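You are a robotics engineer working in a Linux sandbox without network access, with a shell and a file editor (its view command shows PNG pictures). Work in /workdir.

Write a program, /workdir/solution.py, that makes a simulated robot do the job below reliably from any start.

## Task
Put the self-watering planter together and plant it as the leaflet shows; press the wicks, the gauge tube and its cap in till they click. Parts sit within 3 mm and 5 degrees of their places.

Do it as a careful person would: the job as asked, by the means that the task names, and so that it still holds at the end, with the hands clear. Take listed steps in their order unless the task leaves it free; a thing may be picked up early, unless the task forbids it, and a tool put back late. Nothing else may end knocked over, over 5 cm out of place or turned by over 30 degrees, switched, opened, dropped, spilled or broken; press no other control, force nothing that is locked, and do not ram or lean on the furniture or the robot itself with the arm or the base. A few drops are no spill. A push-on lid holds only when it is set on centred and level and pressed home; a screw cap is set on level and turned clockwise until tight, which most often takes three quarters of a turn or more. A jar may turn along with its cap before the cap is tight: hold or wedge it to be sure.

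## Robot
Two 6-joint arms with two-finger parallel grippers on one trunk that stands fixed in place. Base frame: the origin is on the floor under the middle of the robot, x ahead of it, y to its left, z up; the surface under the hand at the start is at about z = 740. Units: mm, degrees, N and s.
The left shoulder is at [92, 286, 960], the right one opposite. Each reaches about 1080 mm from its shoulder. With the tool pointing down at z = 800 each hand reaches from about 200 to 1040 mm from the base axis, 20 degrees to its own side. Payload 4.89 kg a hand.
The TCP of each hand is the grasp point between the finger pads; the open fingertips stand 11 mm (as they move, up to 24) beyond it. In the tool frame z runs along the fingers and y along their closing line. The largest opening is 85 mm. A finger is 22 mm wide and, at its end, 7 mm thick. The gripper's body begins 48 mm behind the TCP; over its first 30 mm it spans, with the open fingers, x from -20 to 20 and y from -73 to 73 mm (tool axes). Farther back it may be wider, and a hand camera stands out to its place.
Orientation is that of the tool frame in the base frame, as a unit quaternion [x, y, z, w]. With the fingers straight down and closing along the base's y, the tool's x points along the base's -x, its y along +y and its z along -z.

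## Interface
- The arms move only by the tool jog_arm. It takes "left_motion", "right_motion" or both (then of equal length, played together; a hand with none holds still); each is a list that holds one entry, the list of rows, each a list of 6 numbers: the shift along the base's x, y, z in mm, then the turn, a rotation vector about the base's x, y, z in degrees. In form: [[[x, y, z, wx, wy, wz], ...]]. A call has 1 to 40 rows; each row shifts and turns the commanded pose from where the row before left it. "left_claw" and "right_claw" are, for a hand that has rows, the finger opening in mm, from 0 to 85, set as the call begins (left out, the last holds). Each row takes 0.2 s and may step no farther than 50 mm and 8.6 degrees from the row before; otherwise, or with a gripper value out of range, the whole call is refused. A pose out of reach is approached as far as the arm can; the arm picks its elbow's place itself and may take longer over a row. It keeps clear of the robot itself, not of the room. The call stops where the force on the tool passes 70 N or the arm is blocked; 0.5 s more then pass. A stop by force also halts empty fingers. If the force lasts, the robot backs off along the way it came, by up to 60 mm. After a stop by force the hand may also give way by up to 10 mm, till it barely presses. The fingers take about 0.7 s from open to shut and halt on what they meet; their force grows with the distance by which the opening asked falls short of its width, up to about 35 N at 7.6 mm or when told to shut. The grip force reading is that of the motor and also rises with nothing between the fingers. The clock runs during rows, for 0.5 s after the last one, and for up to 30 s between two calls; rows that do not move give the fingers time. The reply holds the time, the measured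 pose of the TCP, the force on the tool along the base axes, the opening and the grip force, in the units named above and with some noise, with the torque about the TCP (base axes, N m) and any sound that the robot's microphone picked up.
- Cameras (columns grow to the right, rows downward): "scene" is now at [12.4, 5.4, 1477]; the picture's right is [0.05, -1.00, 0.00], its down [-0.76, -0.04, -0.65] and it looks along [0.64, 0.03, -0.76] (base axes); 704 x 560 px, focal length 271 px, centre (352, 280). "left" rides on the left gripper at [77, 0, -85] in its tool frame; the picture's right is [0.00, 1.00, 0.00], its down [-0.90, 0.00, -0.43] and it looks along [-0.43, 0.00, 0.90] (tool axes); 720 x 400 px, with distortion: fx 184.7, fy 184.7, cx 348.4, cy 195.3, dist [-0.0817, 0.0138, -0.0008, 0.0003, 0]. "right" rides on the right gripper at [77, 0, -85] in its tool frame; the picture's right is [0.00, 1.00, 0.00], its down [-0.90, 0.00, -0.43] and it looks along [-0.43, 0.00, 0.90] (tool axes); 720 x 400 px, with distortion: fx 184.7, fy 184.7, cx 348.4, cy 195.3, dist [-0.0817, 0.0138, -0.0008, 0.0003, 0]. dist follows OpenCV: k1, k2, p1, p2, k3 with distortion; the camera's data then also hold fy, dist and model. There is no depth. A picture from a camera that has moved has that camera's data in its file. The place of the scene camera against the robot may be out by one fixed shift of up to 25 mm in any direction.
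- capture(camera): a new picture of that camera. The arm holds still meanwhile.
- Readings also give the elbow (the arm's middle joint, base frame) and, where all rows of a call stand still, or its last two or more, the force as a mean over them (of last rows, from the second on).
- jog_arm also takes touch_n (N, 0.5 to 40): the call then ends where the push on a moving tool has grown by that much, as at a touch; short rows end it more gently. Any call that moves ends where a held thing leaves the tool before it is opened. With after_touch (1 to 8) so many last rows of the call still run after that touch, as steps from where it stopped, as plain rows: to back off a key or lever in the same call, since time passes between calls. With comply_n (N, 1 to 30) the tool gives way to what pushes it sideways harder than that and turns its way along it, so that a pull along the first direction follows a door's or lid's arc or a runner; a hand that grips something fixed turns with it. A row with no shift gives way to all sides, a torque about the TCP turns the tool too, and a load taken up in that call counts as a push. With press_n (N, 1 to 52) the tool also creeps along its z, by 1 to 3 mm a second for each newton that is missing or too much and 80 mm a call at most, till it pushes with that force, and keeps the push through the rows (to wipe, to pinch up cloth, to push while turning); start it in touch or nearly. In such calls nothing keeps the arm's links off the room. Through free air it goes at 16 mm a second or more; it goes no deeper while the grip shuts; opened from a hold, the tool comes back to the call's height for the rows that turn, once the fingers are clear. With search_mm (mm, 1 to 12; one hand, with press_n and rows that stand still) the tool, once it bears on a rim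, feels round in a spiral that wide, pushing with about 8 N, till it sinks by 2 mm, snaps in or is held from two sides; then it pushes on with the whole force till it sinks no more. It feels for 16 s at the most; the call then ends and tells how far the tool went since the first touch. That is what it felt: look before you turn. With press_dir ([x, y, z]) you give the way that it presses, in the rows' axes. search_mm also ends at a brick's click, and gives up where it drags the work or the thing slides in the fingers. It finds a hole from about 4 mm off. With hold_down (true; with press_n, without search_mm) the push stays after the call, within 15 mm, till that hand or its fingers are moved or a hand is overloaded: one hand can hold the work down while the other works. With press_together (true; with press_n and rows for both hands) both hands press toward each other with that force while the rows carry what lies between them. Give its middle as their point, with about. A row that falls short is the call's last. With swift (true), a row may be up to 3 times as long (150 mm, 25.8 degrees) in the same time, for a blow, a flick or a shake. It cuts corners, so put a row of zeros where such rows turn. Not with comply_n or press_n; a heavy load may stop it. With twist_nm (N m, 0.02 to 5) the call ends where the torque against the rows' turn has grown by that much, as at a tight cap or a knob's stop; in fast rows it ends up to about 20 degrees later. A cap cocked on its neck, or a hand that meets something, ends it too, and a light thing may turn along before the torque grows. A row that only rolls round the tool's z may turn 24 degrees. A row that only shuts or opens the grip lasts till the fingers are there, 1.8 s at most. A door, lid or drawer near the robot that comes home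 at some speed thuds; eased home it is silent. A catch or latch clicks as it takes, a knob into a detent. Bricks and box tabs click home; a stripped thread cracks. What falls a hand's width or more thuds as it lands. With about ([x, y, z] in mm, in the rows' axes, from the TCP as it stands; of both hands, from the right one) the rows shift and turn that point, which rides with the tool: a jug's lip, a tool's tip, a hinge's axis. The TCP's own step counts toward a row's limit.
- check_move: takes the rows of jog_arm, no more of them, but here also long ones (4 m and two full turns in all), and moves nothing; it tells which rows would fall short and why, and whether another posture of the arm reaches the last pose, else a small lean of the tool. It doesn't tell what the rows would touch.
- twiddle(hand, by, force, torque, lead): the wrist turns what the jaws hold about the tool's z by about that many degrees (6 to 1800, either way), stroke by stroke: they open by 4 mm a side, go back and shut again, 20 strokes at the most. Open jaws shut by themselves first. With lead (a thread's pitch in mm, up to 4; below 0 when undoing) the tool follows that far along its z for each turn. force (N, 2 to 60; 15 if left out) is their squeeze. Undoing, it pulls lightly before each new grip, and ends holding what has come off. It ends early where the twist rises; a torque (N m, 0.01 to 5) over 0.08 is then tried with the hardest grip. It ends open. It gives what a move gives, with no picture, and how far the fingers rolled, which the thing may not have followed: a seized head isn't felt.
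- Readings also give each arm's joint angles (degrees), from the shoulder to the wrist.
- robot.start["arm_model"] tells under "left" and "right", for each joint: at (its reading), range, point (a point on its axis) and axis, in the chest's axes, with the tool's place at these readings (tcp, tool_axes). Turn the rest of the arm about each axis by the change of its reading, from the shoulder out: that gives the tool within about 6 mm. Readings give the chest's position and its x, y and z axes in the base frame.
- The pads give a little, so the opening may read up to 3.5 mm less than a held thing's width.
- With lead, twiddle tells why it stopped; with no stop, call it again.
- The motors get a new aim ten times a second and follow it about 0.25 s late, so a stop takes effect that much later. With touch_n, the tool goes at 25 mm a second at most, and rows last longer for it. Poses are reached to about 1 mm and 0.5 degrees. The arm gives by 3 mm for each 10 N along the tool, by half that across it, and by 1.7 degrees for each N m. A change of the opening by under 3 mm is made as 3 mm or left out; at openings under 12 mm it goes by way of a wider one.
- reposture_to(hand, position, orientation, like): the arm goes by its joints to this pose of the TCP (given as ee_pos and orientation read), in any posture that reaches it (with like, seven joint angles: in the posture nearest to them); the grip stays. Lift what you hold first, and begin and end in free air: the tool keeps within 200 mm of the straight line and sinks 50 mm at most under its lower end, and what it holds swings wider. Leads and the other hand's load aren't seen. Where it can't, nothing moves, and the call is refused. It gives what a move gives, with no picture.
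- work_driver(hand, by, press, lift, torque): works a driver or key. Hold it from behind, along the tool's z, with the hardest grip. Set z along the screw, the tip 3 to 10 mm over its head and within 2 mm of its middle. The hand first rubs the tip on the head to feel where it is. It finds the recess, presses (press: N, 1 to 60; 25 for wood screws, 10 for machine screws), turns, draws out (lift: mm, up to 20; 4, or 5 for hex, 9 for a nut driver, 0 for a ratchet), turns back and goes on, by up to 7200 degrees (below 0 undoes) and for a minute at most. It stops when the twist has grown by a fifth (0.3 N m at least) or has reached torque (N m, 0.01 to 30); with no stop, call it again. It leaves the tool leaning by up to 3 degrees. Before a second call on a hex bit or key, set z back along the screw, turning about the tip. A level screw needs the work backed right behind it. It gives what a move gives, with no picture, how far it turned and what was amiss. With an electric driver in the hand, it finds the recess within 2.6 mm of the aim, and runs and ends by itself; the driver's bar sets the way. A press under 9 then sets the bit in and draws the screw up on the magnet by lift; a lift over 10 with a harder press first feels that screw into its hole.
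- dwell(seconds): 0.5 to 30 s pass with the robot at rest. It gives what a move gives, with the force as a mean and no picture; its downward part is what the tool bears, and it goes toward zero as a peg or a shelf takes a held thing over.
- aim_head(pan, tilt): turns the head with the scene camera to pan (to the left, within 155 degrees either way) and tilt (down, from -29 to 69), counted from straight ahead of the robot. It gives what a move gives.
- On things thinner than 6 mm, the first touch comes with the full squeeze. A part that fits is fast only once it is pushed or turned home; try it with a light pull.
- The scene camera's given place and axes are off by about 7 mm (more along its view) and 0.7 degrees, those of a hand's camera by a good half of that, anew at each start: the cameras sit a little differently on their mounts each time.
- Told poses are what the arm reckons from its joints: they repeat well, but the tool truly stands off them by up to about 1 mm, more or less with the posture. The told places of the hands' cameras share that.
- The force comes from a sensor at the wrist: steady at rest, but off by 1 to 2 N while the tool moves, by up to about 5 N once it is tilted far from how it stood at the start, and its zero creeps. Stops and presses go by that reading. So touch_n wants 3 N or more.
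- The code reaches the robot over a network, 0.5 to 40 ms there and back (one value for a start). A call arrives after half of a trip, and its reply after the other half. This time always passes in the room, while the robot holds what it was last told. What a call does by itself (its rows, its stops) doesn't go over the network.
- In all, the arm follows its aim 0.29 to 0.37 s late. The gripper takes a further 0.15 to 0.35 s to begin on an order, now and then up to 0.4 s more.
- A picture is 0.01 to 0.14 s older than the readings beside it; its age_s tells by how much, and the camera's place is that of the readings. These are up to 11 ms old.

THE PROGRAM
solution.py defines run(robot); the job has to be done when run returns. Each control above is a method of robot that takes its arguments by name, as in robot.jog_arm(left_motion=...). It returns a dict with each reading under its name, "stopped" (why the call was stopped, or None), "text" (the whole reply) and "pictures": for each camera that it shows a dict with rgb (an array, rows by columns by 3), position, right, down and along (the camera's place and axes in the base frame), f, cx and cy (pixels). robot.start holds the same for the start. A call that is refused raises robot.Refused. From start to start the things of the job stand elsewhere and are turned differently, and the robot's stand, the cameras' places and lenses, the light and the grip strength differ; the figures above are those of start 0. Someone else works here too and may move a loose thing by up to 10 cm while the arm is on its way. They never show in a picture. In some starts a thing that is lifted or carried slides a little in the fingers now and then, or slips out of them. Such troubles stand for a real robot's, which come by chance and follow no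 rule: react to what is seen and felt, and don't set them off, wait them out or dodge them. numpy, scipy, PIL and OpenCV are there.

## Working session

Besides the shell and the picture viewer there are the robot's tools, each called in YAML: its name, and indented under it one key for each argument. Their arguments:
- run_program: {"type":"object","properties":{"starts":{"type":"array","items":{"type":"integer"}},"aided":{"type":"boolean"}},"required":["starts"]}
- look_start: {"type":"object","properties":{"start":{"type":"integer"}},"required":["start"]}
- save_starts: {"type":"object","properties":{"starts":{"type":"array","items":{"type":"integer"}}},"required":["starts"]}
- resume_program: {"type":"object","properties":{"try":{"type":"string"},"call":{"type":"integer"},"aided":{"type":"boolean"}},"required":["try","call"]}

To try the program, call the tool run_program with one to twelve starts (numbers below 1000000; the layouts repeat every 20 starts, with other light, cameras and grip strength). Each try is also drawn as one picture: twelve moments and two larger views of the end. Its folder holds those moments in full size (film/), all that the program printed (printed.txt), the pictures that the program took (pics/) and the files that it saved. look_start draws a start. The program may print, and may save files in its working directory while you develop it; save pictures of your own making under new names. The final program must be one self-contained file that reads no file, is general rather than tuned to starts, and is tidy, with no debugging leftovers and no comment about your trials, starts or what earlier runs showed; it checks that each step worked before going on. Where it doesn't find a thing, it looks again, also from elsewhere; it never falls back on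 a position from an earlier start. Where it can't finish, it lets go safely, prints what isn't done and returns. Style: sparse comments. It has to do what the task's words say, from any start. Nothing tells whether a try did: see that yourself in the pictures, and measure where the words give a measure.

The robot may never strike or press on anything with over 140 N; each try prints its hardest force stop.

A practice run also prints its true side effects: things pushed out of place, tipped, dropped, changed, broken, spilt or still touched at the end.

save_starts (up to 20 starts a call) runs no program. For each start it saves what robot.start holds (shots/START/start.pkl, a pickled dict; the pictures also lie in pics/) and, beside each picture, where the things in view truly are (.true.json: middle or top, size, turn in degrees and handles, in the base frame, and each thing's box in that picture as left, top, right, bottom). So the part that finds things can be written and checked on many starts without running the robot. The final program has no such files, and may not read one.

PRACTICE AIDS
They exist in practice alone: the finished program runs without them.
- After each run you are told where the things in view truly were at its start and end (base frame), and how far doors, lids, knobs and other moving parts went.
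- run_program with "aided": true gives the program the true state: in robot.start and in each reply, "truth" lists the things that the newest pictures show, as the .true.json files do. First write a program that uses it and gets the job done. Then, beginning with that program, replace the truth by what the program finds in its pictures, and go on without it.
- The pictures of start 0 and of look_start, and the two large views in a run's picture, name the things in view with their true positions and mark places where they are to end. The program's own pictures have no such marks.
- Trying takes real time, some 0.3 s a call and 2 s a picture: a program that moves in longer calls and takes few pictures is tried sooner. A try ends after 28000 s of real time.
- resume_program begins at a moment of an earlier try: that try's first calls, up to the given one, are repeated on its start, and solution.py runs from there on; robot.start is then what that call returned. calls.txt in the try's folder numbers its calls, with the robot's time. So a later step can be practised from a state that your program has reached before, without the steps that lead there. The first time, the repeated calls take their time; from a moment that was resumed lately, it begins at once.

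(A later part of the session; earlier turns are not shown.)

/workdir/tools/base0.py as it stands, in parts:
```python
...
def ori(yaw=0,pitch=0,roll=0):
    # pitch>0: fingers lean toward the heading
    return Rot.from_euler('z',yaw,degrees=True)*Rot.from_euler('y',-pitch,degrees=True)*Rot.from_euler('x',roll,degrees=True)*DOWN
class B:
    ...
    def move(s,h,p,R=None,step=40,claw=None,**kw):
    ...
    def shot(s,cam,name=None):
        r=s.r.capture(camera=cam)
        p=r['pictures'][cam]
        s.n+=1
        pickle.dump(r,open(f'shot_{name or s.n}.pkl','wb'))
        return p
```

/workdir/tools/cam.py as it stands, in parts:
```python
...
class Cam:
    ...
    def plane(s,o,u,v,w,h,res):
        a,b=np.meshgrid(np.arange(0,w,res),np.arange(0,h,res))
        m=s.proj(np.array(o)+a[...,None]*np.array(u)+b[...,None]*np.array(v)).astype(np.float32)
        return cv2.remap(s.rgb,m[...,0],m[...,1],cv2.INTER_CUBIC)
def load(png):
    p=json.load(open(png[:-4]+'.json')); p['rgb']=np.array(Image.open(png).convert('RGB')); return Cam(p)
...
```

View /workdir/v/leaf.png

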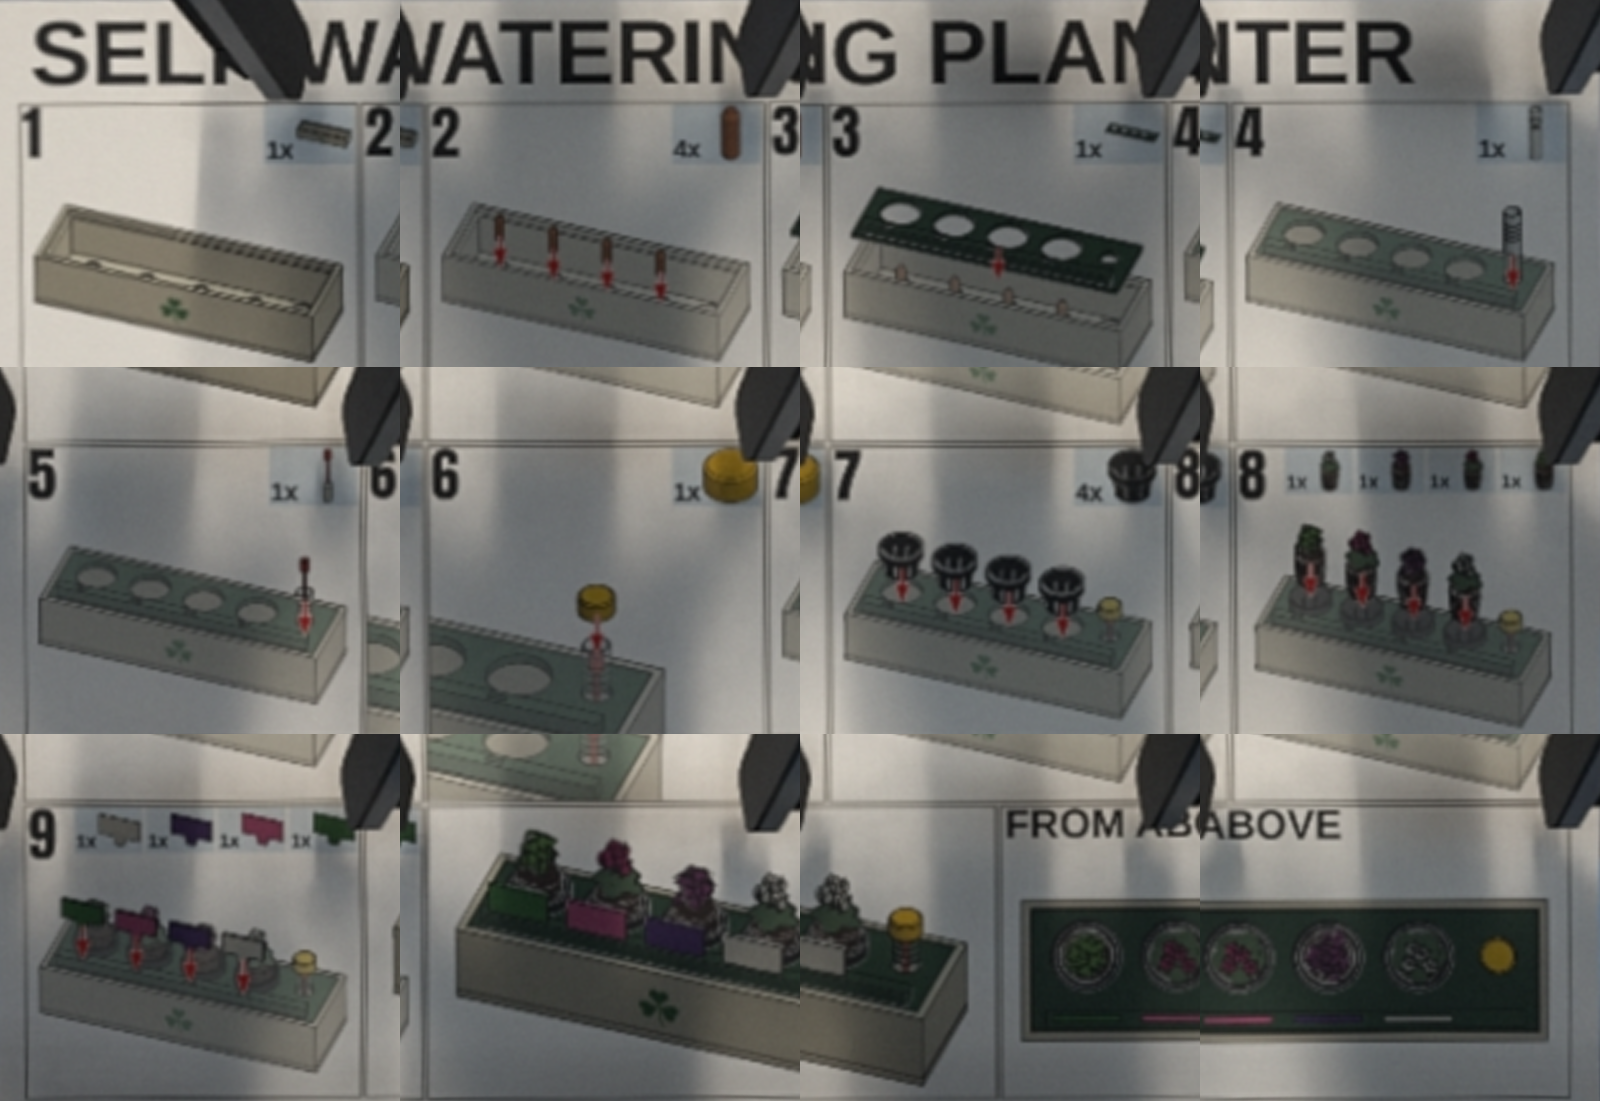

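View /workdir/v/a0.png

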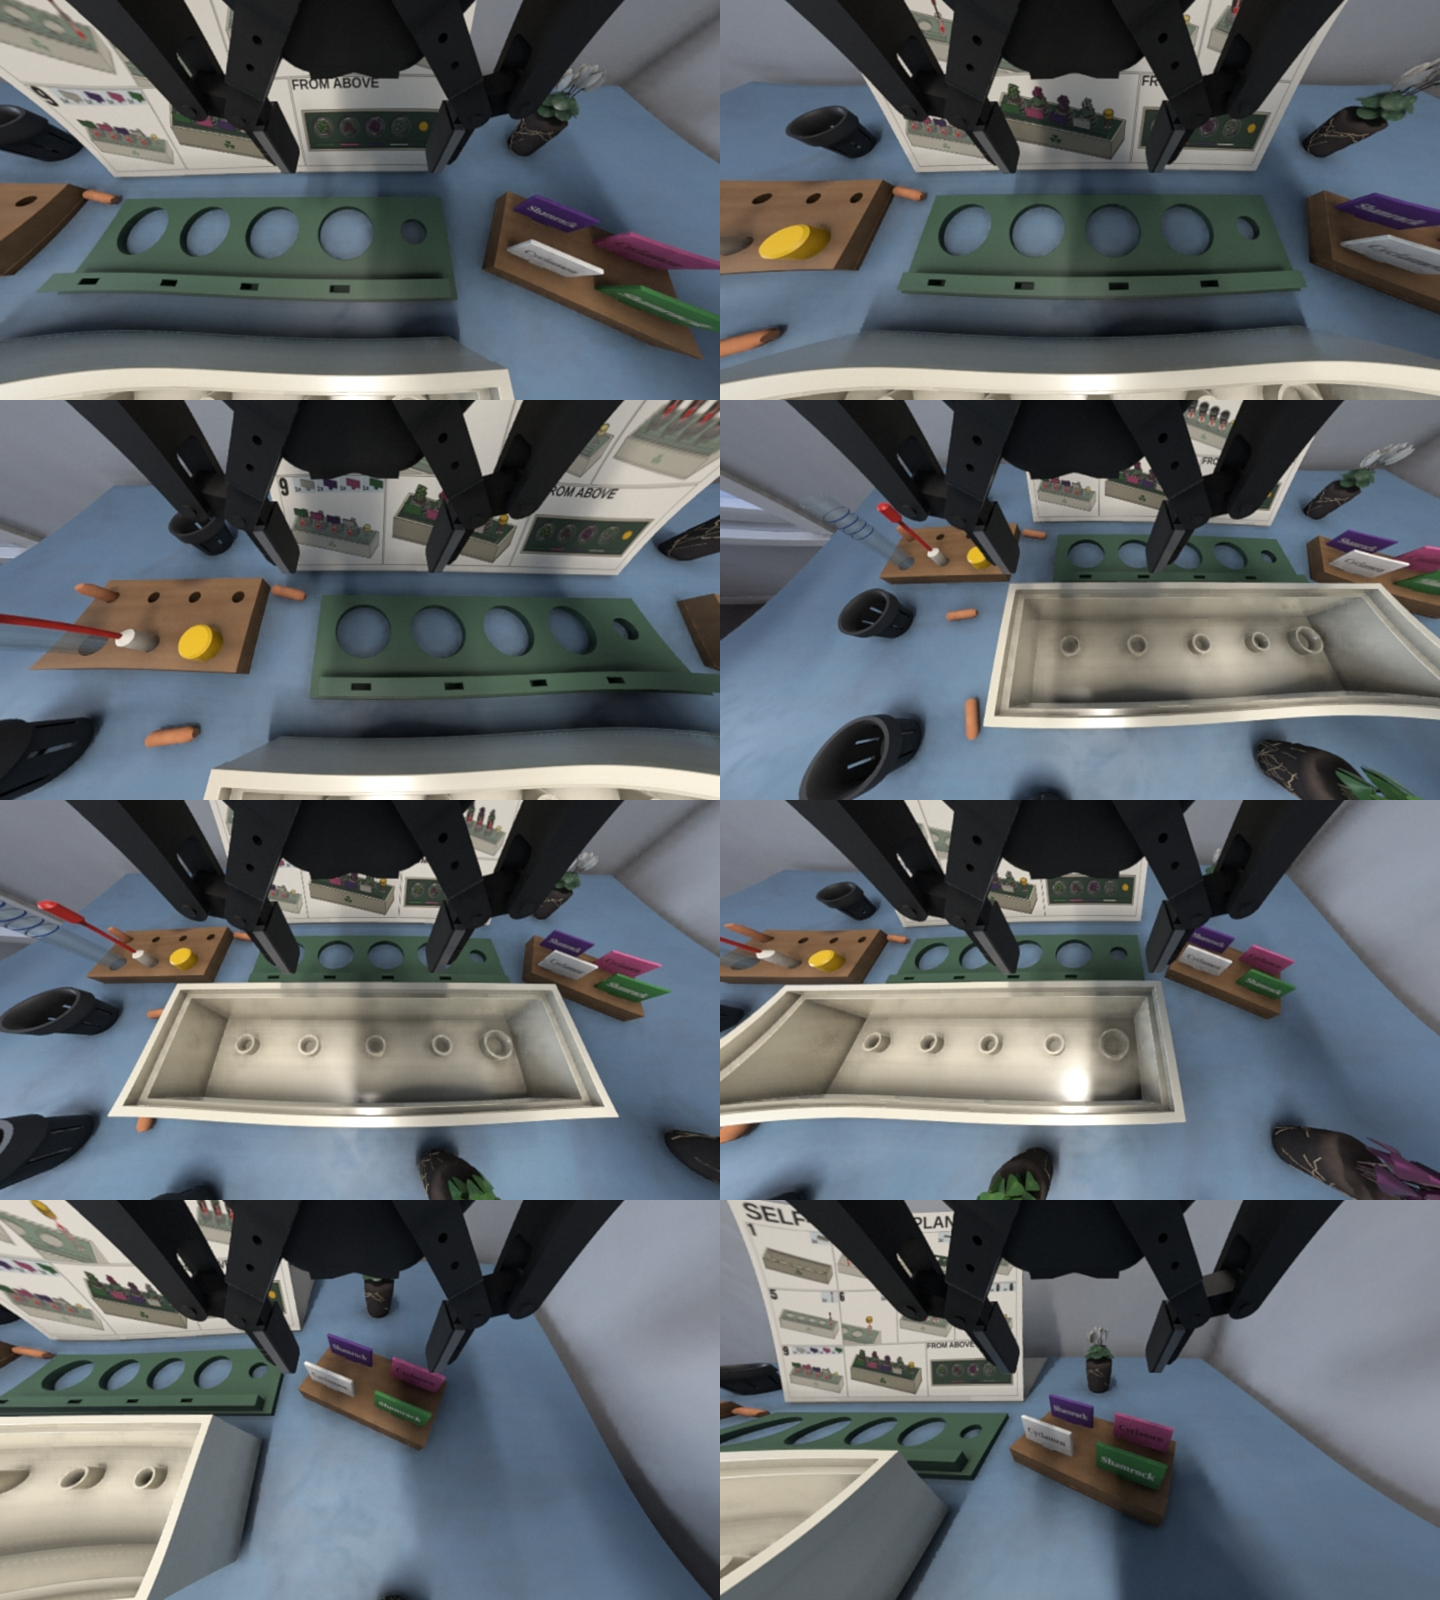

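View /workdir/v/a1.png

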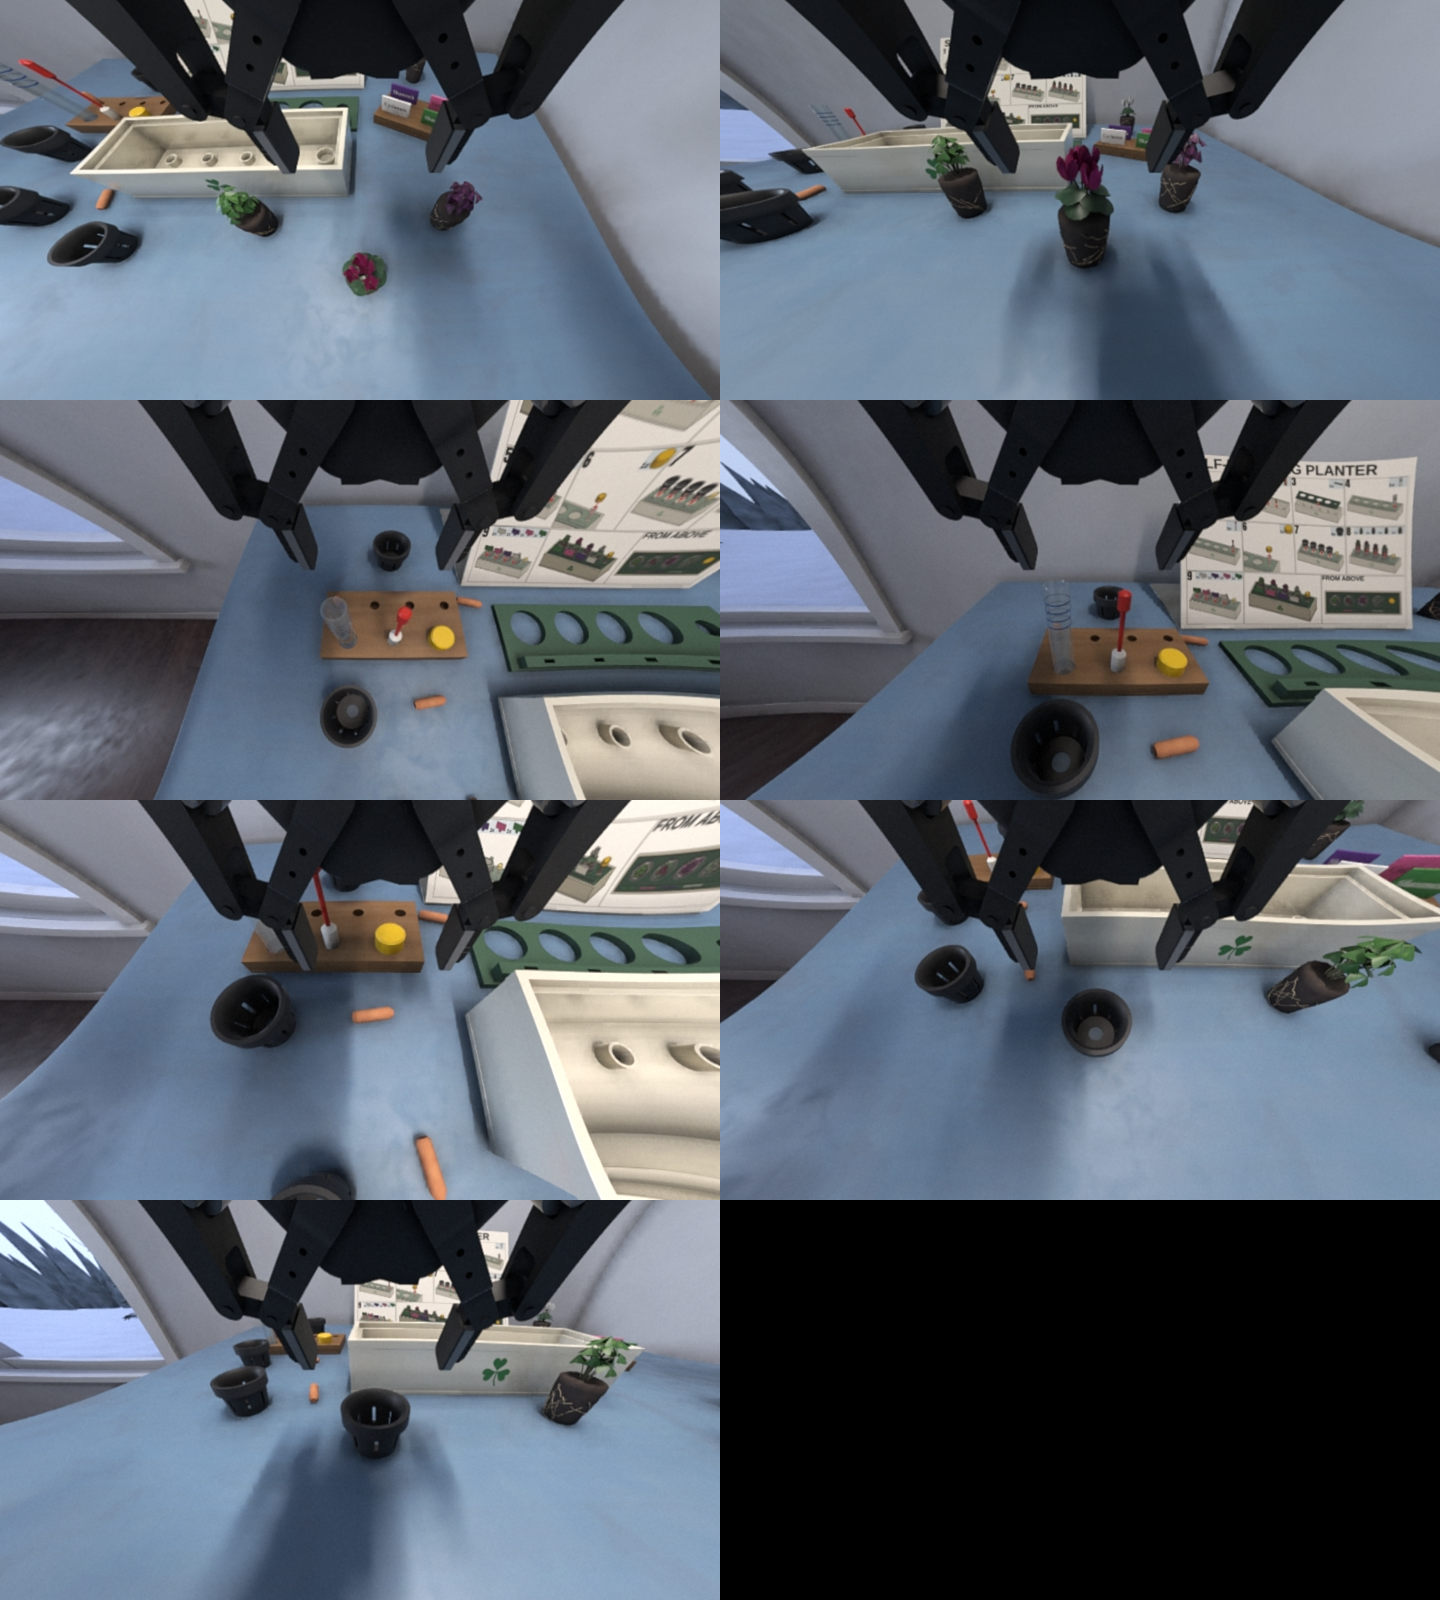

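View /workdir/runs/004_start9/film.png

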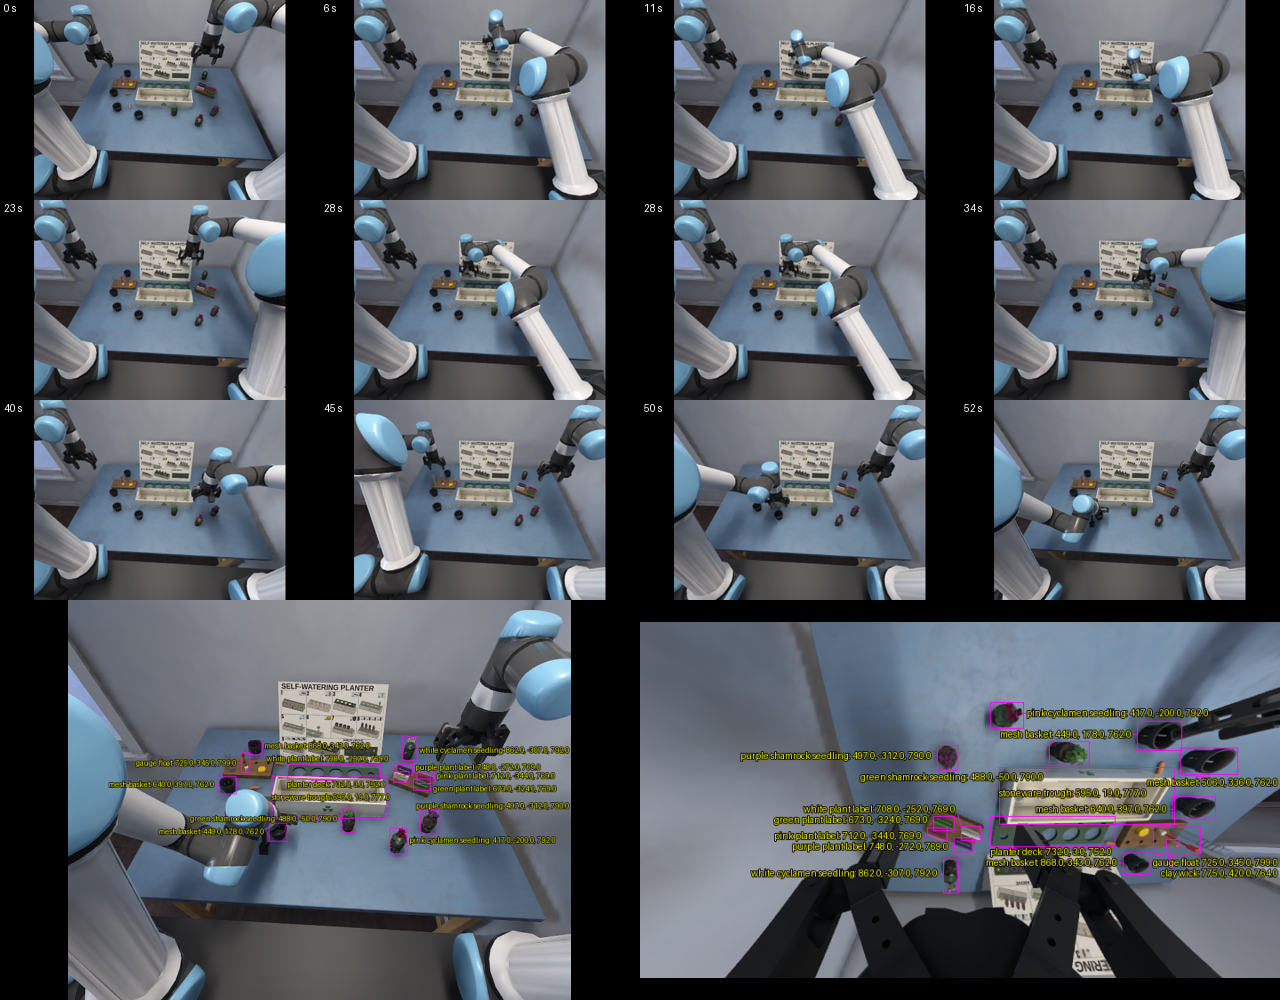

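```bash
cd /workdir; cat > /tmp/t.py <<'E'
import sys; sys.path.insert(0,'tools')
from cam import *
print(cv2.__version__, hasattr(cv2,'SIFT_create'))
import scipy; print(scipy.__version__, np.__version__)
ims=[]
for s in range(20):
    st=pickle.load(open(f'shots/{s}/start.pkl','rb'))
    T={t['name']:t for t in json.load(open(f'shots/{s}/pics/000_scene.true.json'))['things']}
    d=T['planter deck']['centre'] if s!=4 else [737,20,0]
    x=round((d[0]-737)/50)*50+737+83; y=round((d[1]-20)/50)*50+20
    c=Cam(st['pictures']['scene'])
    up=np.array([.5,0,.866])
    ims.append(c.plane(np.array([x,y+260,745])+up*130,[0,-1,0],-up,520,160,1.4))
    print(s,[(round(st['pictures'][k]['f']),round(st['pictures'][k]['cx']),round(st['pictures'][k]['cy']),st['pictures'][k]['rgb'].shape[:2]) for k in ('scene','left','right')],st['pictures']['left']['dist'][:2],c.pos)
Image.fromarray(np.vstack([np.hstack(ims[i*4:i*4+4]) for i in range(5)])).save('v/a.png')
E
python3 /tmp/t.py
```

```text
4.12.0 True
1.16.1 2.3.5
0 [(271, 352, 280, (560, 704)), (185, 348, 195, (400, 720)), (185, 348, 195, (400, 720))] [-0.0817  0.0138] [  12.4    5.4 1477. ]
1 [(329, 352, 280, (560, 704)), (185, 348, 195, (400, 720)), (185, 348, 195, (400, 720))] [-0.0817  0.0138] [ 1.4600e+01 -1.3000e+00  1.4797e+03]
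2 [(348, 352, 280, (560, 704)), (185, 348, 195, (400, 720)), (185, 348, 195, (400, 720))] [-0.0817  0.0138] [  15.3   10.9 1481.4]
3 [(359, 352, 280, (560, 704)), (185, 348, 195, (400, 720)), (185, 348, 195, (400, 720))] [-0.0817  0.0138] [ 9.200e+00 -4.000e-01  1.473e+03]
4 [(263, 352, 280, (560, 704)), (185, 348, 195, (400, 720)), (185, 348, 195, (400, 720))] [-0.0817  0.0138] [ 5.3000e+00 -5.0000e-01  1.4686e+03]
5 [(324, 352, 280, (560, 704)), (185, 348, 195, (400, 720)), (185, 348, 195, (400, 720))] [-0.0817  0.0138] [  13.   -10.5 1478.3]
6 [(285, 352, 280, (560, 704)), (185, 348, 195, (400, 720)), (185, 348, 195, (400, 720))] [-0.0817  0.0138] [   8.6    2.9 1472.4]
7 [(270, 352, 280, (560, 704)), (185, 348, 195, (400, 720)), (185, 348, 195, (400, 720))] [-0.0817  0.0138] [   7.9    2.2 1471.6]
8 [(275, 352, 280, (560, 704)), (185, 348, 195, (400, 720)), (185, 348, 195, (400, 720))] [-0.0817  0.0138] [1.7400e+01 2.0000e-01 1.4836e+03]
9 [(361, 352, 280, (560, 704)), (185, 348, 195, (400, 720)), (185, 348, 195, (400, 720))] [-0.0817  0.0138] [  11.5    6.7 1476. ]
10 [(273, 352, 280, (560, 704)), (185, 348, 195, (400, 720)), (185, 348, 195, (400, 720))] [-0.0817  0.0138] [  10.8   -1.9 1474.8]
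11 [(292, 352, 280, (560, 704)), (185, 348, 195, (400, 720)), (185, 348, 195, (400, 720))] [-0.0817  0.0138] [ 9.1000e+00 -4.0000e-01  1.4728e+03]
12 [(319, 352, 280, (560, 704)), (185, 348, 195, (400, 720)), (185, 348, 195, (400, 720))] [-0.0817  0.0138] [  11.    16.8 1477. ]
13 [(293, 352, 280, (560, 704)), (185, 348, 195, (400, 720)), (185, 348, 195, (400, 720))] [-0.0817  0.0138] [ 1.400e+01 -2.000e-01  1.479e+03]
14 [(326, 352, 280, (560, 704)), (185, 348, 195, (400, 720)), (185, 348, 195, (400, 720))] [-0.0817  0.0138] [  16.1    6.7 1482. ]
15 [(309, 352, 280, (560, 704)), (185, 348, 195, (400, 720)), (185, 348, 195, (400, 720))] [-0.0817  0.0138] [  27.1    5.9 1500.7]
16 [(277, 352, 280, (560, 704)), (185, 348, 195, (400, 720)), (185, 348, 195, (400, 720))] [-0.0817  0.0138] [ 1.5100e+01 -1.2000e+00  1.4804e+03]
17 [(304, 352, 280, (560, 704)), (185, 348, 195, (400, 720)), (185, 348, 195, (400, 720))] [-0.0817  0.0138] [   4.9   12.7 1469.1]
18 [(338, 352, 280, (560, 704)), (185, 348, 195, (400, 720)), (185, 348, 195, (400, 720))] [-0.0817  0.0138] [   9.3    2.1 1473.1]
19 [(266, 352, 280, (560, 704)), (185, 348, 195, (400, 720)), (185, 348, 195, (400, 720))] [-0.0817  0.0138] [9.3000e+00 1.2000e+00 1.4731e+03]
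```

View /workdir/v/a.png

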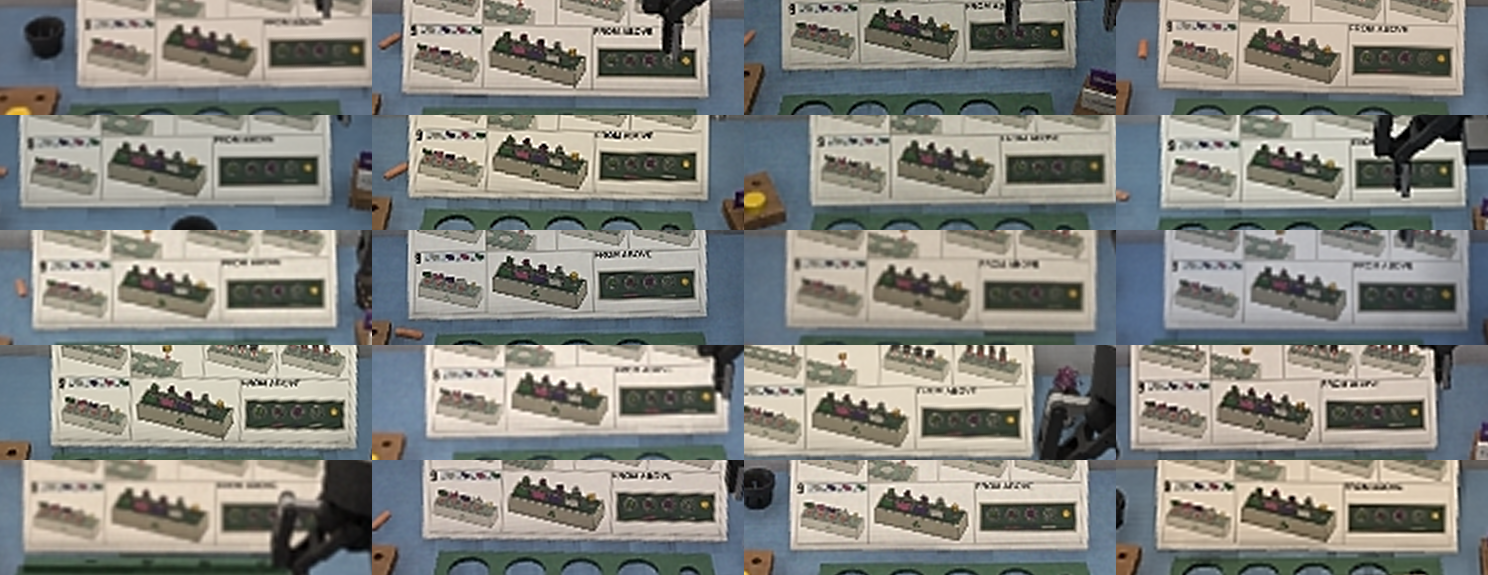

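```bash
cd /workdir
cat > /tmp/t.py <<'E'
import sys; sys.path.insert(0,'tools')
from cam import *
import glob
ims=[pickle.load(open(f'shots/{s}/start.pkl','rb'))['pictures'][h]['rgb'] for s in range(20) for h in ('left','right')]
g=np.array([i.max(2) for i in ims]).astype(float)
m=(g<60).mean(0)
out=np.vstack([np.clip(ims[0]*2.5,0,255).astype(np.uint8)[180:],np.clip(ims[7]*2.5,0,255).astype(np.uint8)[180:],np.dstack([m*255]*3).astype(np.uint8)[180:]])
Image.fromarray(cv2.resize(out,None,fx=2,fy=2)).save('v/a.png')
E
python3 /tmp/t.py
```

```text
(no output)
```

View /workdir/v/a.png

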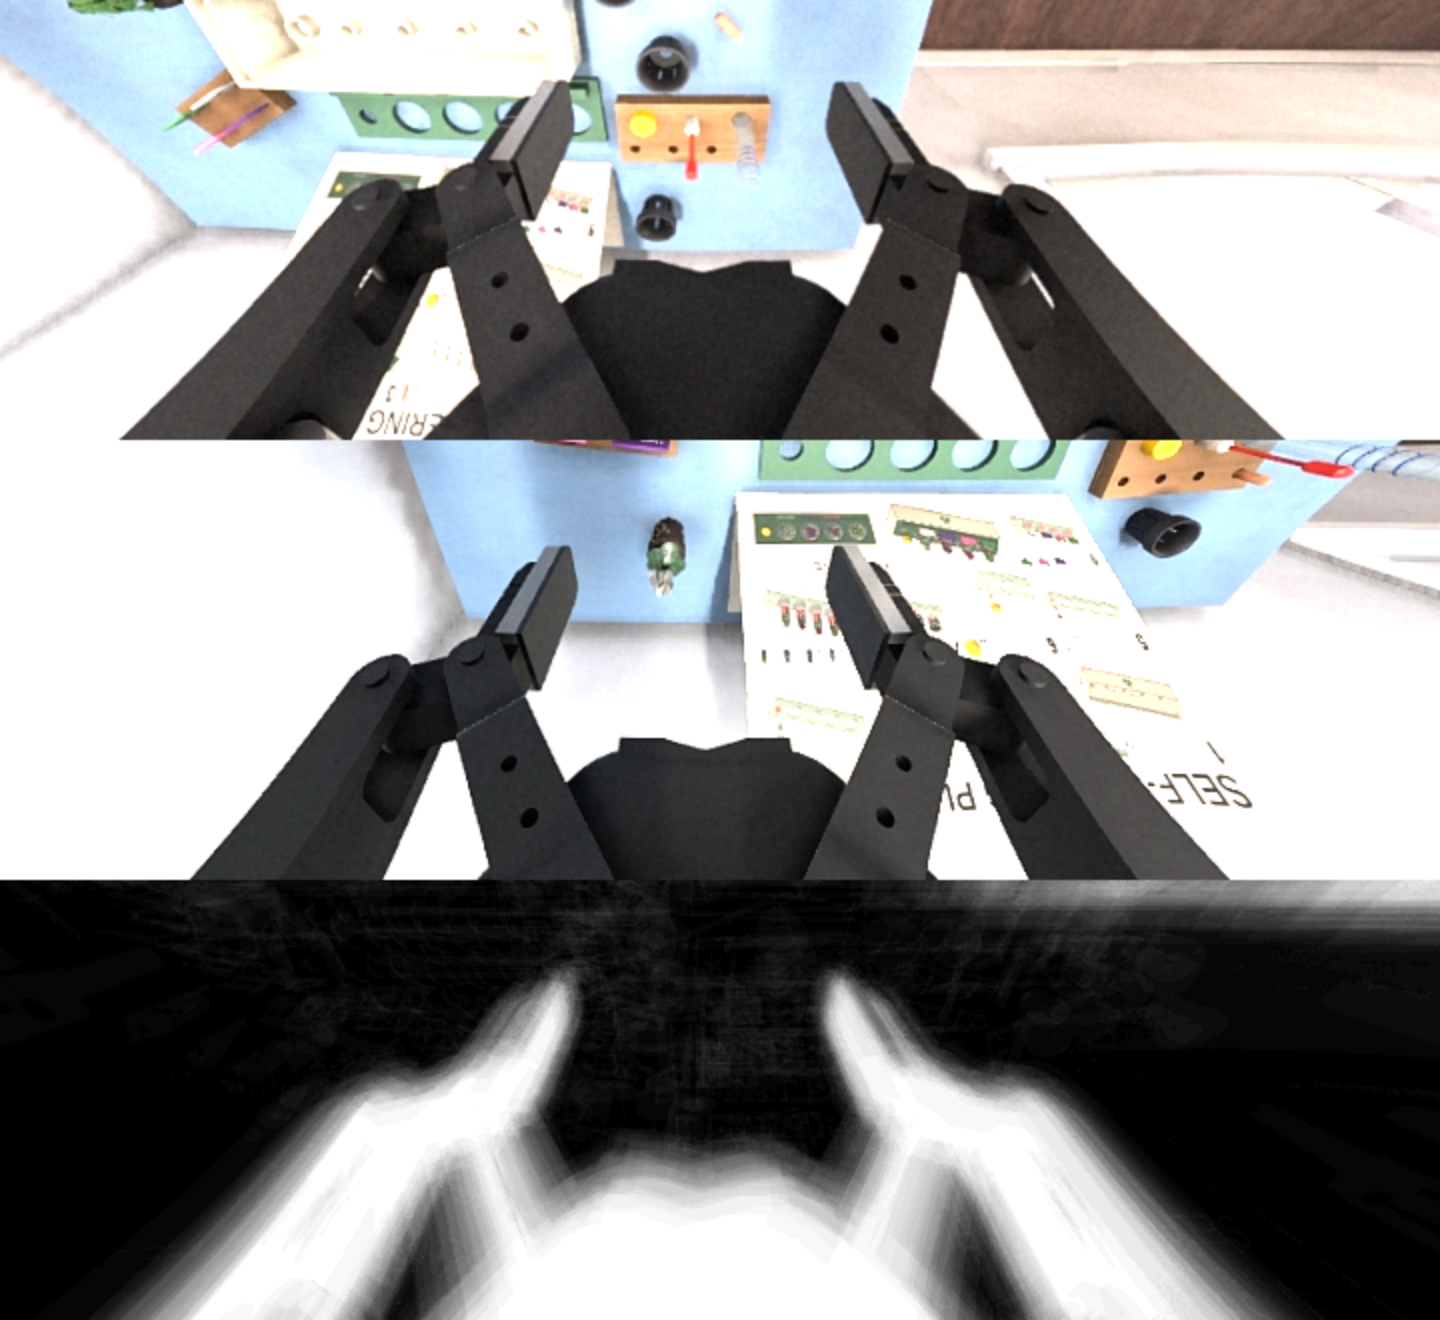

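```bash
cd /workdir; cat tools/base0.py > solution.py; cat >> solution.py <<'E'
def run(robot):
    b=B(robot)
    def still(h,n=2,**k):
        b.last=robot.jog_arm(**{h+'_motion':[[[0]*6]*n]},**k); return b.last
    def show(h,t): print(t,b.last['time_s'],b.last[h+'_ee_pos'],b.last[h+'_orientation'],b.last[h+'_wrist_force'],b.last[h+'_joint angles'])
    for h,sg in (('left',1),('right',-1)):
        b.move('right' if sg>0 else 'left',[430,-sg*470,1100])
        views=[(520,sg*330,1010,0,0),(700,sg*330,1010,0,0),(760,sg*60,1000,0,0),(640,sg*100,950,-60*sg,0),(620,sg*100,950,-120*sg,0),(600,sg*100,950,-60*sg,-25),(550,sg*60,950,0,25),(650,sg*60,950,0,-25),(620,sg*60,950,60*sg,0),(620,sg*60,950,120*sg,0),(620,sg*60,950,60*sg,25),(560,sg*60,920,0,0)]
        for x,y,z,yaw,p in views:
            b.move(h,[x,y,z],ori(yaw,p)); show(h,(x,y,z))
            still(h); show(h,'  still')
            b.shot(h)
        for g in (60,40,20,0):
            still(h,5,**{h+'_claw':g}); print(g,b.last[h+'_finger_gap'],b.last[h+'_gripper_force']); b.shot(h)
        still(h,5,**{h+'_claw':85})
        for i in range(5): still(h); show(h,'  drift')
        for i in range(5):
            b.last=robot.jog_arm(**{h+'_motion':[[[0.3,0,0,0,0,0.1],[0]*6,[0]*6]]}); show(h,'  .3')
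        b.move(h,[560,sg*200,1080])
    b.move('right',[430,-470,1100])
    r=robot.aim_head(pan=-40,tilt=40); print(r['pictures'].keys())
    b.shot('scene')
    r=robot.aim_head(pan=0,tilt=50)
    b.shot('scene')
    print(robot.check_move(right_motion=[[[700,100,-300,0,0,0]]])['text'])
E
```

```text
(no output)
```

run_program:
  starts: [9,3]
  aided: true

```text
start 9: the program ran to its end; ended at 134 s after 120 calls; force stops 0; side effects: none; picture: runs/005_start9/film.png
truly, at the start (base frame, mm): stoneware trough middle [595.0, 20.0, 777.0], turned -90.0 degrees; planter deck middle [732.0, 3.0, 752.0], turned -90.0 degrees; gauge float middle [725.0, 345.0, 799.0], turned 180.0 degrees; mesh basket middle [449.0, 178.0, 762.0], turned -43.0 degrees; green shamrock seedling middle [488.0, -50.0, 790.0], turned 102.0 degrees; green plant label middle [673.0, -324.0, 769.0], turned -116.0 degrees; mesh basket middle [506.0, 336.0, 762.0], turned -12.0 degrees; pink cyclamen seedling middle [417.0, -200.0, 792.0], turned -110.0 degrees; pink plant label middle [712.0, -344.0, 769.0], turned -116.0 degrees; mesh basket middle [868.0, 343.0, 762.0], turned 11.0 degrees; purple shamrock seedling middle [497.0, -312.0, 790.0], turned 66.0 degrees; purple plant label middle [748.0, -272.0, 769.0], turned -116.0 degrees; mesh basket middle [640.0, 397.0, 762.0], turned 150.0 degrees; white cyclamen seedling middle [862.0, -307.0, 792.0], turned 111.0 degrees; white plant label middle [708.0, -252.0, 769.0], turned -116.0 degrees; clay wick middle [775.0, 420.0, 764.0], turned 180.0 degrees
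truly, at the end (base frame, mm): stoneware trough middle [595.0, 20.0, 777.0], turned -90.0 degrees; planter deck middle [732.0, 3.0, 752.0], turned -90.0 degrees; gauge float middle [725.0, 345.0, 799.0], turned 180.0 degrees; mesh basket middle [449.0, 178.0, 762.0], turned -43.0 degrees; green shamrock seedling middle [488.0, -50.0, 790.0], turned 102.0 degrees; green plant label middle [673.0, -324.0, 769.0], turned -116.0 degrees; mesh basket middle [506.0, 336.0, 762.0], turned -12.0 degrees; pink cyclamen seedling middle [417.0, -200.0, 792.0], turned -110.0 degrees; pink plant label middle [712.0, -344.0, 769.0], turned -116.0 degrees; mesh basket middle [868.0, 343.0, 762.0], turned 11.0 degrees; purple shamrock seedling middle [497.0, -312.0, 790.0], turned 66.0 degrees; purple plant label middle [748.0, -272.0, 769.0], turned -116.0 degrees; mesh basket middle [640.0, 397.0, 762.0], turned 150.0 degrees; white cyclamen seedling middle [862.0, -307.0, 792.0], turned 111.0 degrees; white plant label middle [708.0, -252.0, 769.0], turned -116.0 degrees; clay wick middle [775.0, 420.0, 764.0], turned 180.0 degrees
.7, 74.8, 82.5, 16.0]
(620, -60, 950) 93.5 [619.7, -60.1, 950.0] [0.501, 0.865, -0.002, -0.001] [0.4, -0.6, 0.6] [21.1, 26.6, 0.0, 85.5, 111.8, 90.0, 81.4]
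  still 94.5 [619.8, -60.0, 950.1] [0.501, 0.866, -0.002, -0.001] [0.6, -0.1, 0.3] [21.1, 26.6, 0.0, 85.5, 111.7, 90.0, 81.2]
(620, -60, 950) 96.7 [619.8, -60.1, 950.5] [0.866, 0.499, 0.0, 0.0] [0.3, 0.0, 0.1] [21.1, 26.4, 0.0, 85.9, 112.3, 90.0, 141.2]
  still 97.7 [619.8, -60.1, 950.4] [0.866, 0.5, 0.0, 0.0] [0.3, 0.1, 0.2] [21.1, 26.4, 0.0, 85.9, 112.3, 90.0, 141.1]
(620, -60, 950) 100.2 [620.1, -60.2, 950.2] [0.487, 0.845, -0.11, 0.188] [0.2, 0.7, 0.9] [30.1, 29.3, 0.0, 84.9, 114.1, 115.2, 90.0]
  still 101.2 [619.9, -60.5, 950.3] [0.488, 0.845, -0.11, 0.189] [0.9, 0.4, 0.8] [30.0, 29.3, 0.0, 85.0, 114.1, 115.2, 90.1]
(560, -60, 920) 103.6 [559.8, -59.3, 919.4] [-0.003, 1.0, 0.001, 0.002] [0.7, -0.1, 0.5] [23.3, 22.0, 0.0, 97.5, 119.7, 90.0, 22.9]
  still 104.6 [559.8, -59.4, 919.3] [-0.002, 1.0, 0.001, 0.002] [0.8, 0.1, 0.4] [23.3, 22.0, 0.0, 97.4, 119.7, 90.0, 23.0]
60 60.4 0.1
40 40.3 0.1
20 20.5 0.0
0 0.0 26.9
  drift 116.8 [559.9, -59.4, 919.3] [-0.002, 1.0, 0.001, -0.003] [0.6, 0.0, 0.4] [23.2, 22.2, 0.0, 97.0, 119.0, 89.8, 23.0]
  drift 117.8 [559.9, -59.4, 919.3] [-0.002, 1.0, 0.001, -0.003] [0.9, 0.1, 0.3] [23.2, 22.2, 0.0, 97.0, 119.0, 89.8, 23.0]
  drift 118.8 [559.9, -59.4, 919.3] [-0.002, 1.0, 0.001, -0.003] [0.6, 0.1, 0.4] [23.2, 22.2, 0.0, 97.0, 119.0, 89.8, 23.0]
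  drift 119.8 [559.9, -59.4, 919.3] [-0.002, 1.0, 0.001, -0.003] [0.7, -0.1, 0.2] [23.2, 22.2, 0.0, 97.0, 119.0, 89.8, 23.0]
  drift 120.8 [559.9, -59.4, 919.3] [-0.002, 1.0, 0.001, -0.003] [0.9, 0.0, 0.4] [23.2, 22.2, 0.0, 97.0, 119.0, 89.8, 23.0]
  .3 122.0 [559.9, -59.4, 919.4] [-0.002, 1.0, 0.001, -0.003] [0.7, 0.0, 0.5] [23.2, 22.2, 0.0, 97.0, 119.0, 89.8, 23.0]
  .3 123.2 [559.9, -59.4, 919.3] [-0.002, 1.0, 0.001, -0.003] [0.6, 0.0, 0.6] [23.2, 22.2, 0.0, 97.0, 119.0, 89.8, 23.0]
  .3 124.4 [559.9, -59.4, 919.3] [-0.002, 1.0, 0.001, -0.003] [0.6, -0.2, 0.5] [23.2, 22.2, 0.0, 97.0, 119.0, 89.8, 23.0]
  .3 125.6 [561.0, -59.2, 919.3] [-0.002, 1.0, 0.001, -0.003] [0.3, 0.2, 0.5] [23.2, 22.3, 0.0, 96.9, 118.9, 89.8, 22.9]
  .3 126.8 [561.0, -59.2, 919.4] [-0.006, 1.0, 0.001, -0.003] [0.4, 0.2, 0.3] [23.2, 22.3, 0.0, 96.9, 118.9, 89.8, 22.4]
dict_keys([])
right hand would fall short: row 1 (row 1: joint 3 at its end (1 is at the shoulder); short by 172.0 mm and 0.0 degrees; no clear posture reaches the last pose from here)

start 3: the program ran to its end; ended at 143 s after 120 calls; force stops 0; side effects: none; picture: runs/005_start3/film.png
truly, at the start (base frame, mm): stoneware trough middle [470.0, -12.0, 777.0], turned -133.0 degrees; planter deck middle [737.0, 20.0, 752.0], turned -90.0 degrees; gauge float middle [730.0, 357.0, 799.0], turned -176.0 degrees; mesh basket middle [508.0, 369.0, 762.0], turned 35.0 degrees; green shamrock seedling middle [508.0, -336.0, 790.0], turned 78.0 degrees; green plant label middle [675.0, -363.0, 769.0], turned -97.0 degrees; mesh basket middle [856.0, 373.0, 762.0], turned -2.0 degrees; pink cyclamen seedling middle [486.0, -246.0, 792.0], turned -126.0 degrees; pink plant label middle [719.0, -369.0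, 769.0], turned -97.0 degrees; mesh basket middle [627.0, 239.0, 762.0], turned 17.0 degrees; purple shamrock seedling middle [593.0, -304.0, 790.0], turned 163.0 degrees; purple plant label middle [729.0, -289.0, 769.0], turned -97.0 degrees; mesh basket middle [519.0, 242.0, 762.0], turned 60.0 degrees; white cyclamen seedling middle [859.0, -269.0, 792.0], turned 25.0 degrees; white plant label middle [685.0, -284.0, 769.0], turned -97.0 degrees; clay wick middle [775.0, 435.0, 764.0], turned -176.0 degrees
truly, at the end (base frame, mm): stoneware trough middle [470.0, -12.0, 777.0], turned -133.0 degrees; planter deck middle [737.0, 20.0, 752.0], turned -90.0 degrees; gauge float middle [730.0, 357.0, 799.0], turned -176.0 degrees; mesh basket middle [508.0, 369.0, 762.0], turned 35.0 degrees; green shamrock seedling middle [508.0, -336.0, 790.0], turned 78.0 degrees; green plant label middle [675.0, -363.0, 769.0], turned -97.0 degrees; mesh basket middle [856.0, 373.0, 762.0], turned -2.0 degrees; pink cyclamen seedling middle [486.0, -246.0, 792.0], turned -126.0 degrees; pink plant label middle [719.0, -369.0, 769.0], turned -97.0 degrees; mesh basket middle [627.0, 239.0, 762.0], turned 17.0 degrees; purple shamrock seedling middle [593.0, -304.0, 790.0], turned 163.0 degrees; purple plant label middle [729.0, -289.0, 769.0], turned -97.0 degrees; mesh basket middle [519.0, 242.0, 762.0], turned 60.0 degrees; white cyclamen seedling middle [859.0, -269.0, 792.0], turned 25.0 degrees; white plant label middle [685.0, -284.0, 769.0], turned -97.0 degrees; clay wick middle [775.0, 435.0, 764.0], turned -176.0 degrees
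.6, 0.4] [17.7, 43.2, 0.0, 55.5, 74.7, 83.0, 16.3]
(620, -60, 950) 100.1 [619.5, -60.0, 950.0] [0.5, 0.866, 0.002, -0.001] [-0.1, -0.7, -0.9] [21.1, 26.3, 0.0, 86.0, 112.5, 89.8, 81.0]
  still 101.2 [619.5, -60.0, 949.9] [0.499, 0.867, 0.003, -0.001] [-0.3, -0.2, -0.7] [21.1, 26.3, 0.0, 86.1, 112.5, 89.8, 80.9]
(620, -60, 950) 103.5 [620.5, -60.1, 949.5] [0.867, 0.498, -0.002, 0.001] [0.3, -0.3, -0.8] [21.1, 26.6, 0.0, 85.7, 112.1, 90.1, 141.4]
  still 104.6 [620.5, -60.1, 949.6] [0.867, 0.498, -0.001, 0.0] [0.2, -0.2, -0.7] [21.2, 26.6, 0.0, 85.7, 112.1, 90.1, 141.3]
(620, -60, 950) 107.1 [619.4, -60.1, 949.8] [0.486, 0.846, -0.11, 0.19] [0.5, 0.5, -2.4] [30.1, 29.3, 0.0, 85.1, 114.3, 115.4, 90.0]
  still 108.2 [619.4, -60.2, 949.9] [0.487, 0.846, -0.109, 0.188] [0.9, 0.2, -1.9] [30.1, 29.2, 0.0, 85.1, 114.3, 115.1, 89.9]
(560, -60, 920) 110.8 [560.1, -60.2, 920.5] [-0.001, 1.0, 0.0, 0.002] [0.3, 0.3, -0.7] [23.2, 22.0, 0.0, 97.4, 119.5, 90.1, 23.1]
  still 111.9 [560.1, -60.2, 920.5] [0.0, 1.0, 0.0, 0.001] [0.8, 0.6, -1.0] [23.2, 22.0, 0.0, 97.3, 119.4, 90.1, 23.2]
60 60.5 0.1
40 40.3 0.0
20 20.4 0.1
0 0.0 26.3
  drift 124.4 [560.1, -60.2, 920.5] [0.0, 1.0, 0.0, 0.001] [0.4, 0.3, -0.7] [23.2, 22.0, 0.0, 97.3, 119.4, 90.1, 23.2]
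  drift 125.5 [560.1, -60.2, 920.5] [0.0, 1.0, 0.0, 0.001] [0.3, 0.5, -1.1] [23.2, 22.0, 0.0, 97.3, 119.4, 90.1, 23.2]
  drift 126.6 [560.1, -60.2, 920.5] [0.0, 1.0, 0.0, 0.001] [0.1, 0.7, -1.1] [23.2, 22.0, 0.0, 97.3, 119.4, 90.1, 23.2]
  drift 127.7 [560.1, -60.2, 920.5] [0.0, 1.0, 0.0, 0.001] [0.3, 0.5, -1.0] [23.2, 22.0, 0.0, 97.3, 119.4, 90.1, 23.2]
  drift 128.8 [560.1, -60.2, 920.5] [0.0, 1.0, 0.0, 0.001] [0.5, 0.3, -0.9] [23.2, 22.0, 0.0, 97.3, 119.4, 90.1, 23.2]
  .3 130.1 [560.1, -60.2, 920.5] [0.0, 1.0, 0.0, 0.001] [0.4, 0.5, -1.1] [23.2, 22.0, 0.0, 97.3, 119.4, 90.1, 23.2]
  .3 131.4 [561.0, -60.5, 920.4] [0.0, 1.0, 0.0, 0.001] [0.4, 0.5, -0.6] [23.2, 22.1, 0.0, 97.2, 119.4, 90.1, 23.1]
  .3 132.7 [561.0, -60.4, 920.4] [-0.004, 1.0, 0.0, 0.001] [0.2, 0.5, -0.4] [23.2, 22.1, 0.0, 97.2, 119.4, 90.1, 22.6]
  .3 134.0 [561.0, -60.4, 920.4] [-0.004, 1.0, 0.0, 0.001] [0.4, 0.3, -0.7] [23.2, 22.1, 0.0, 97.2, 119.4, 90.1, 22.6]
  .3 135.3 [561.0, -60.5, 920.4] [-0.004, 1.0, 0.0, 0.001] [0.3, 0.3, -0.8] [23.2, 22.1, 0.0, 97.2, 119.4, 90.1, 22.6]
dict_keys([])
right hand would fall short: row 1 (row 1: joint 3 at its end (1 is at the shoulder); short by 170.0 mm and 0.0 degrees; no clear posture reaches the last pose from here)
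```

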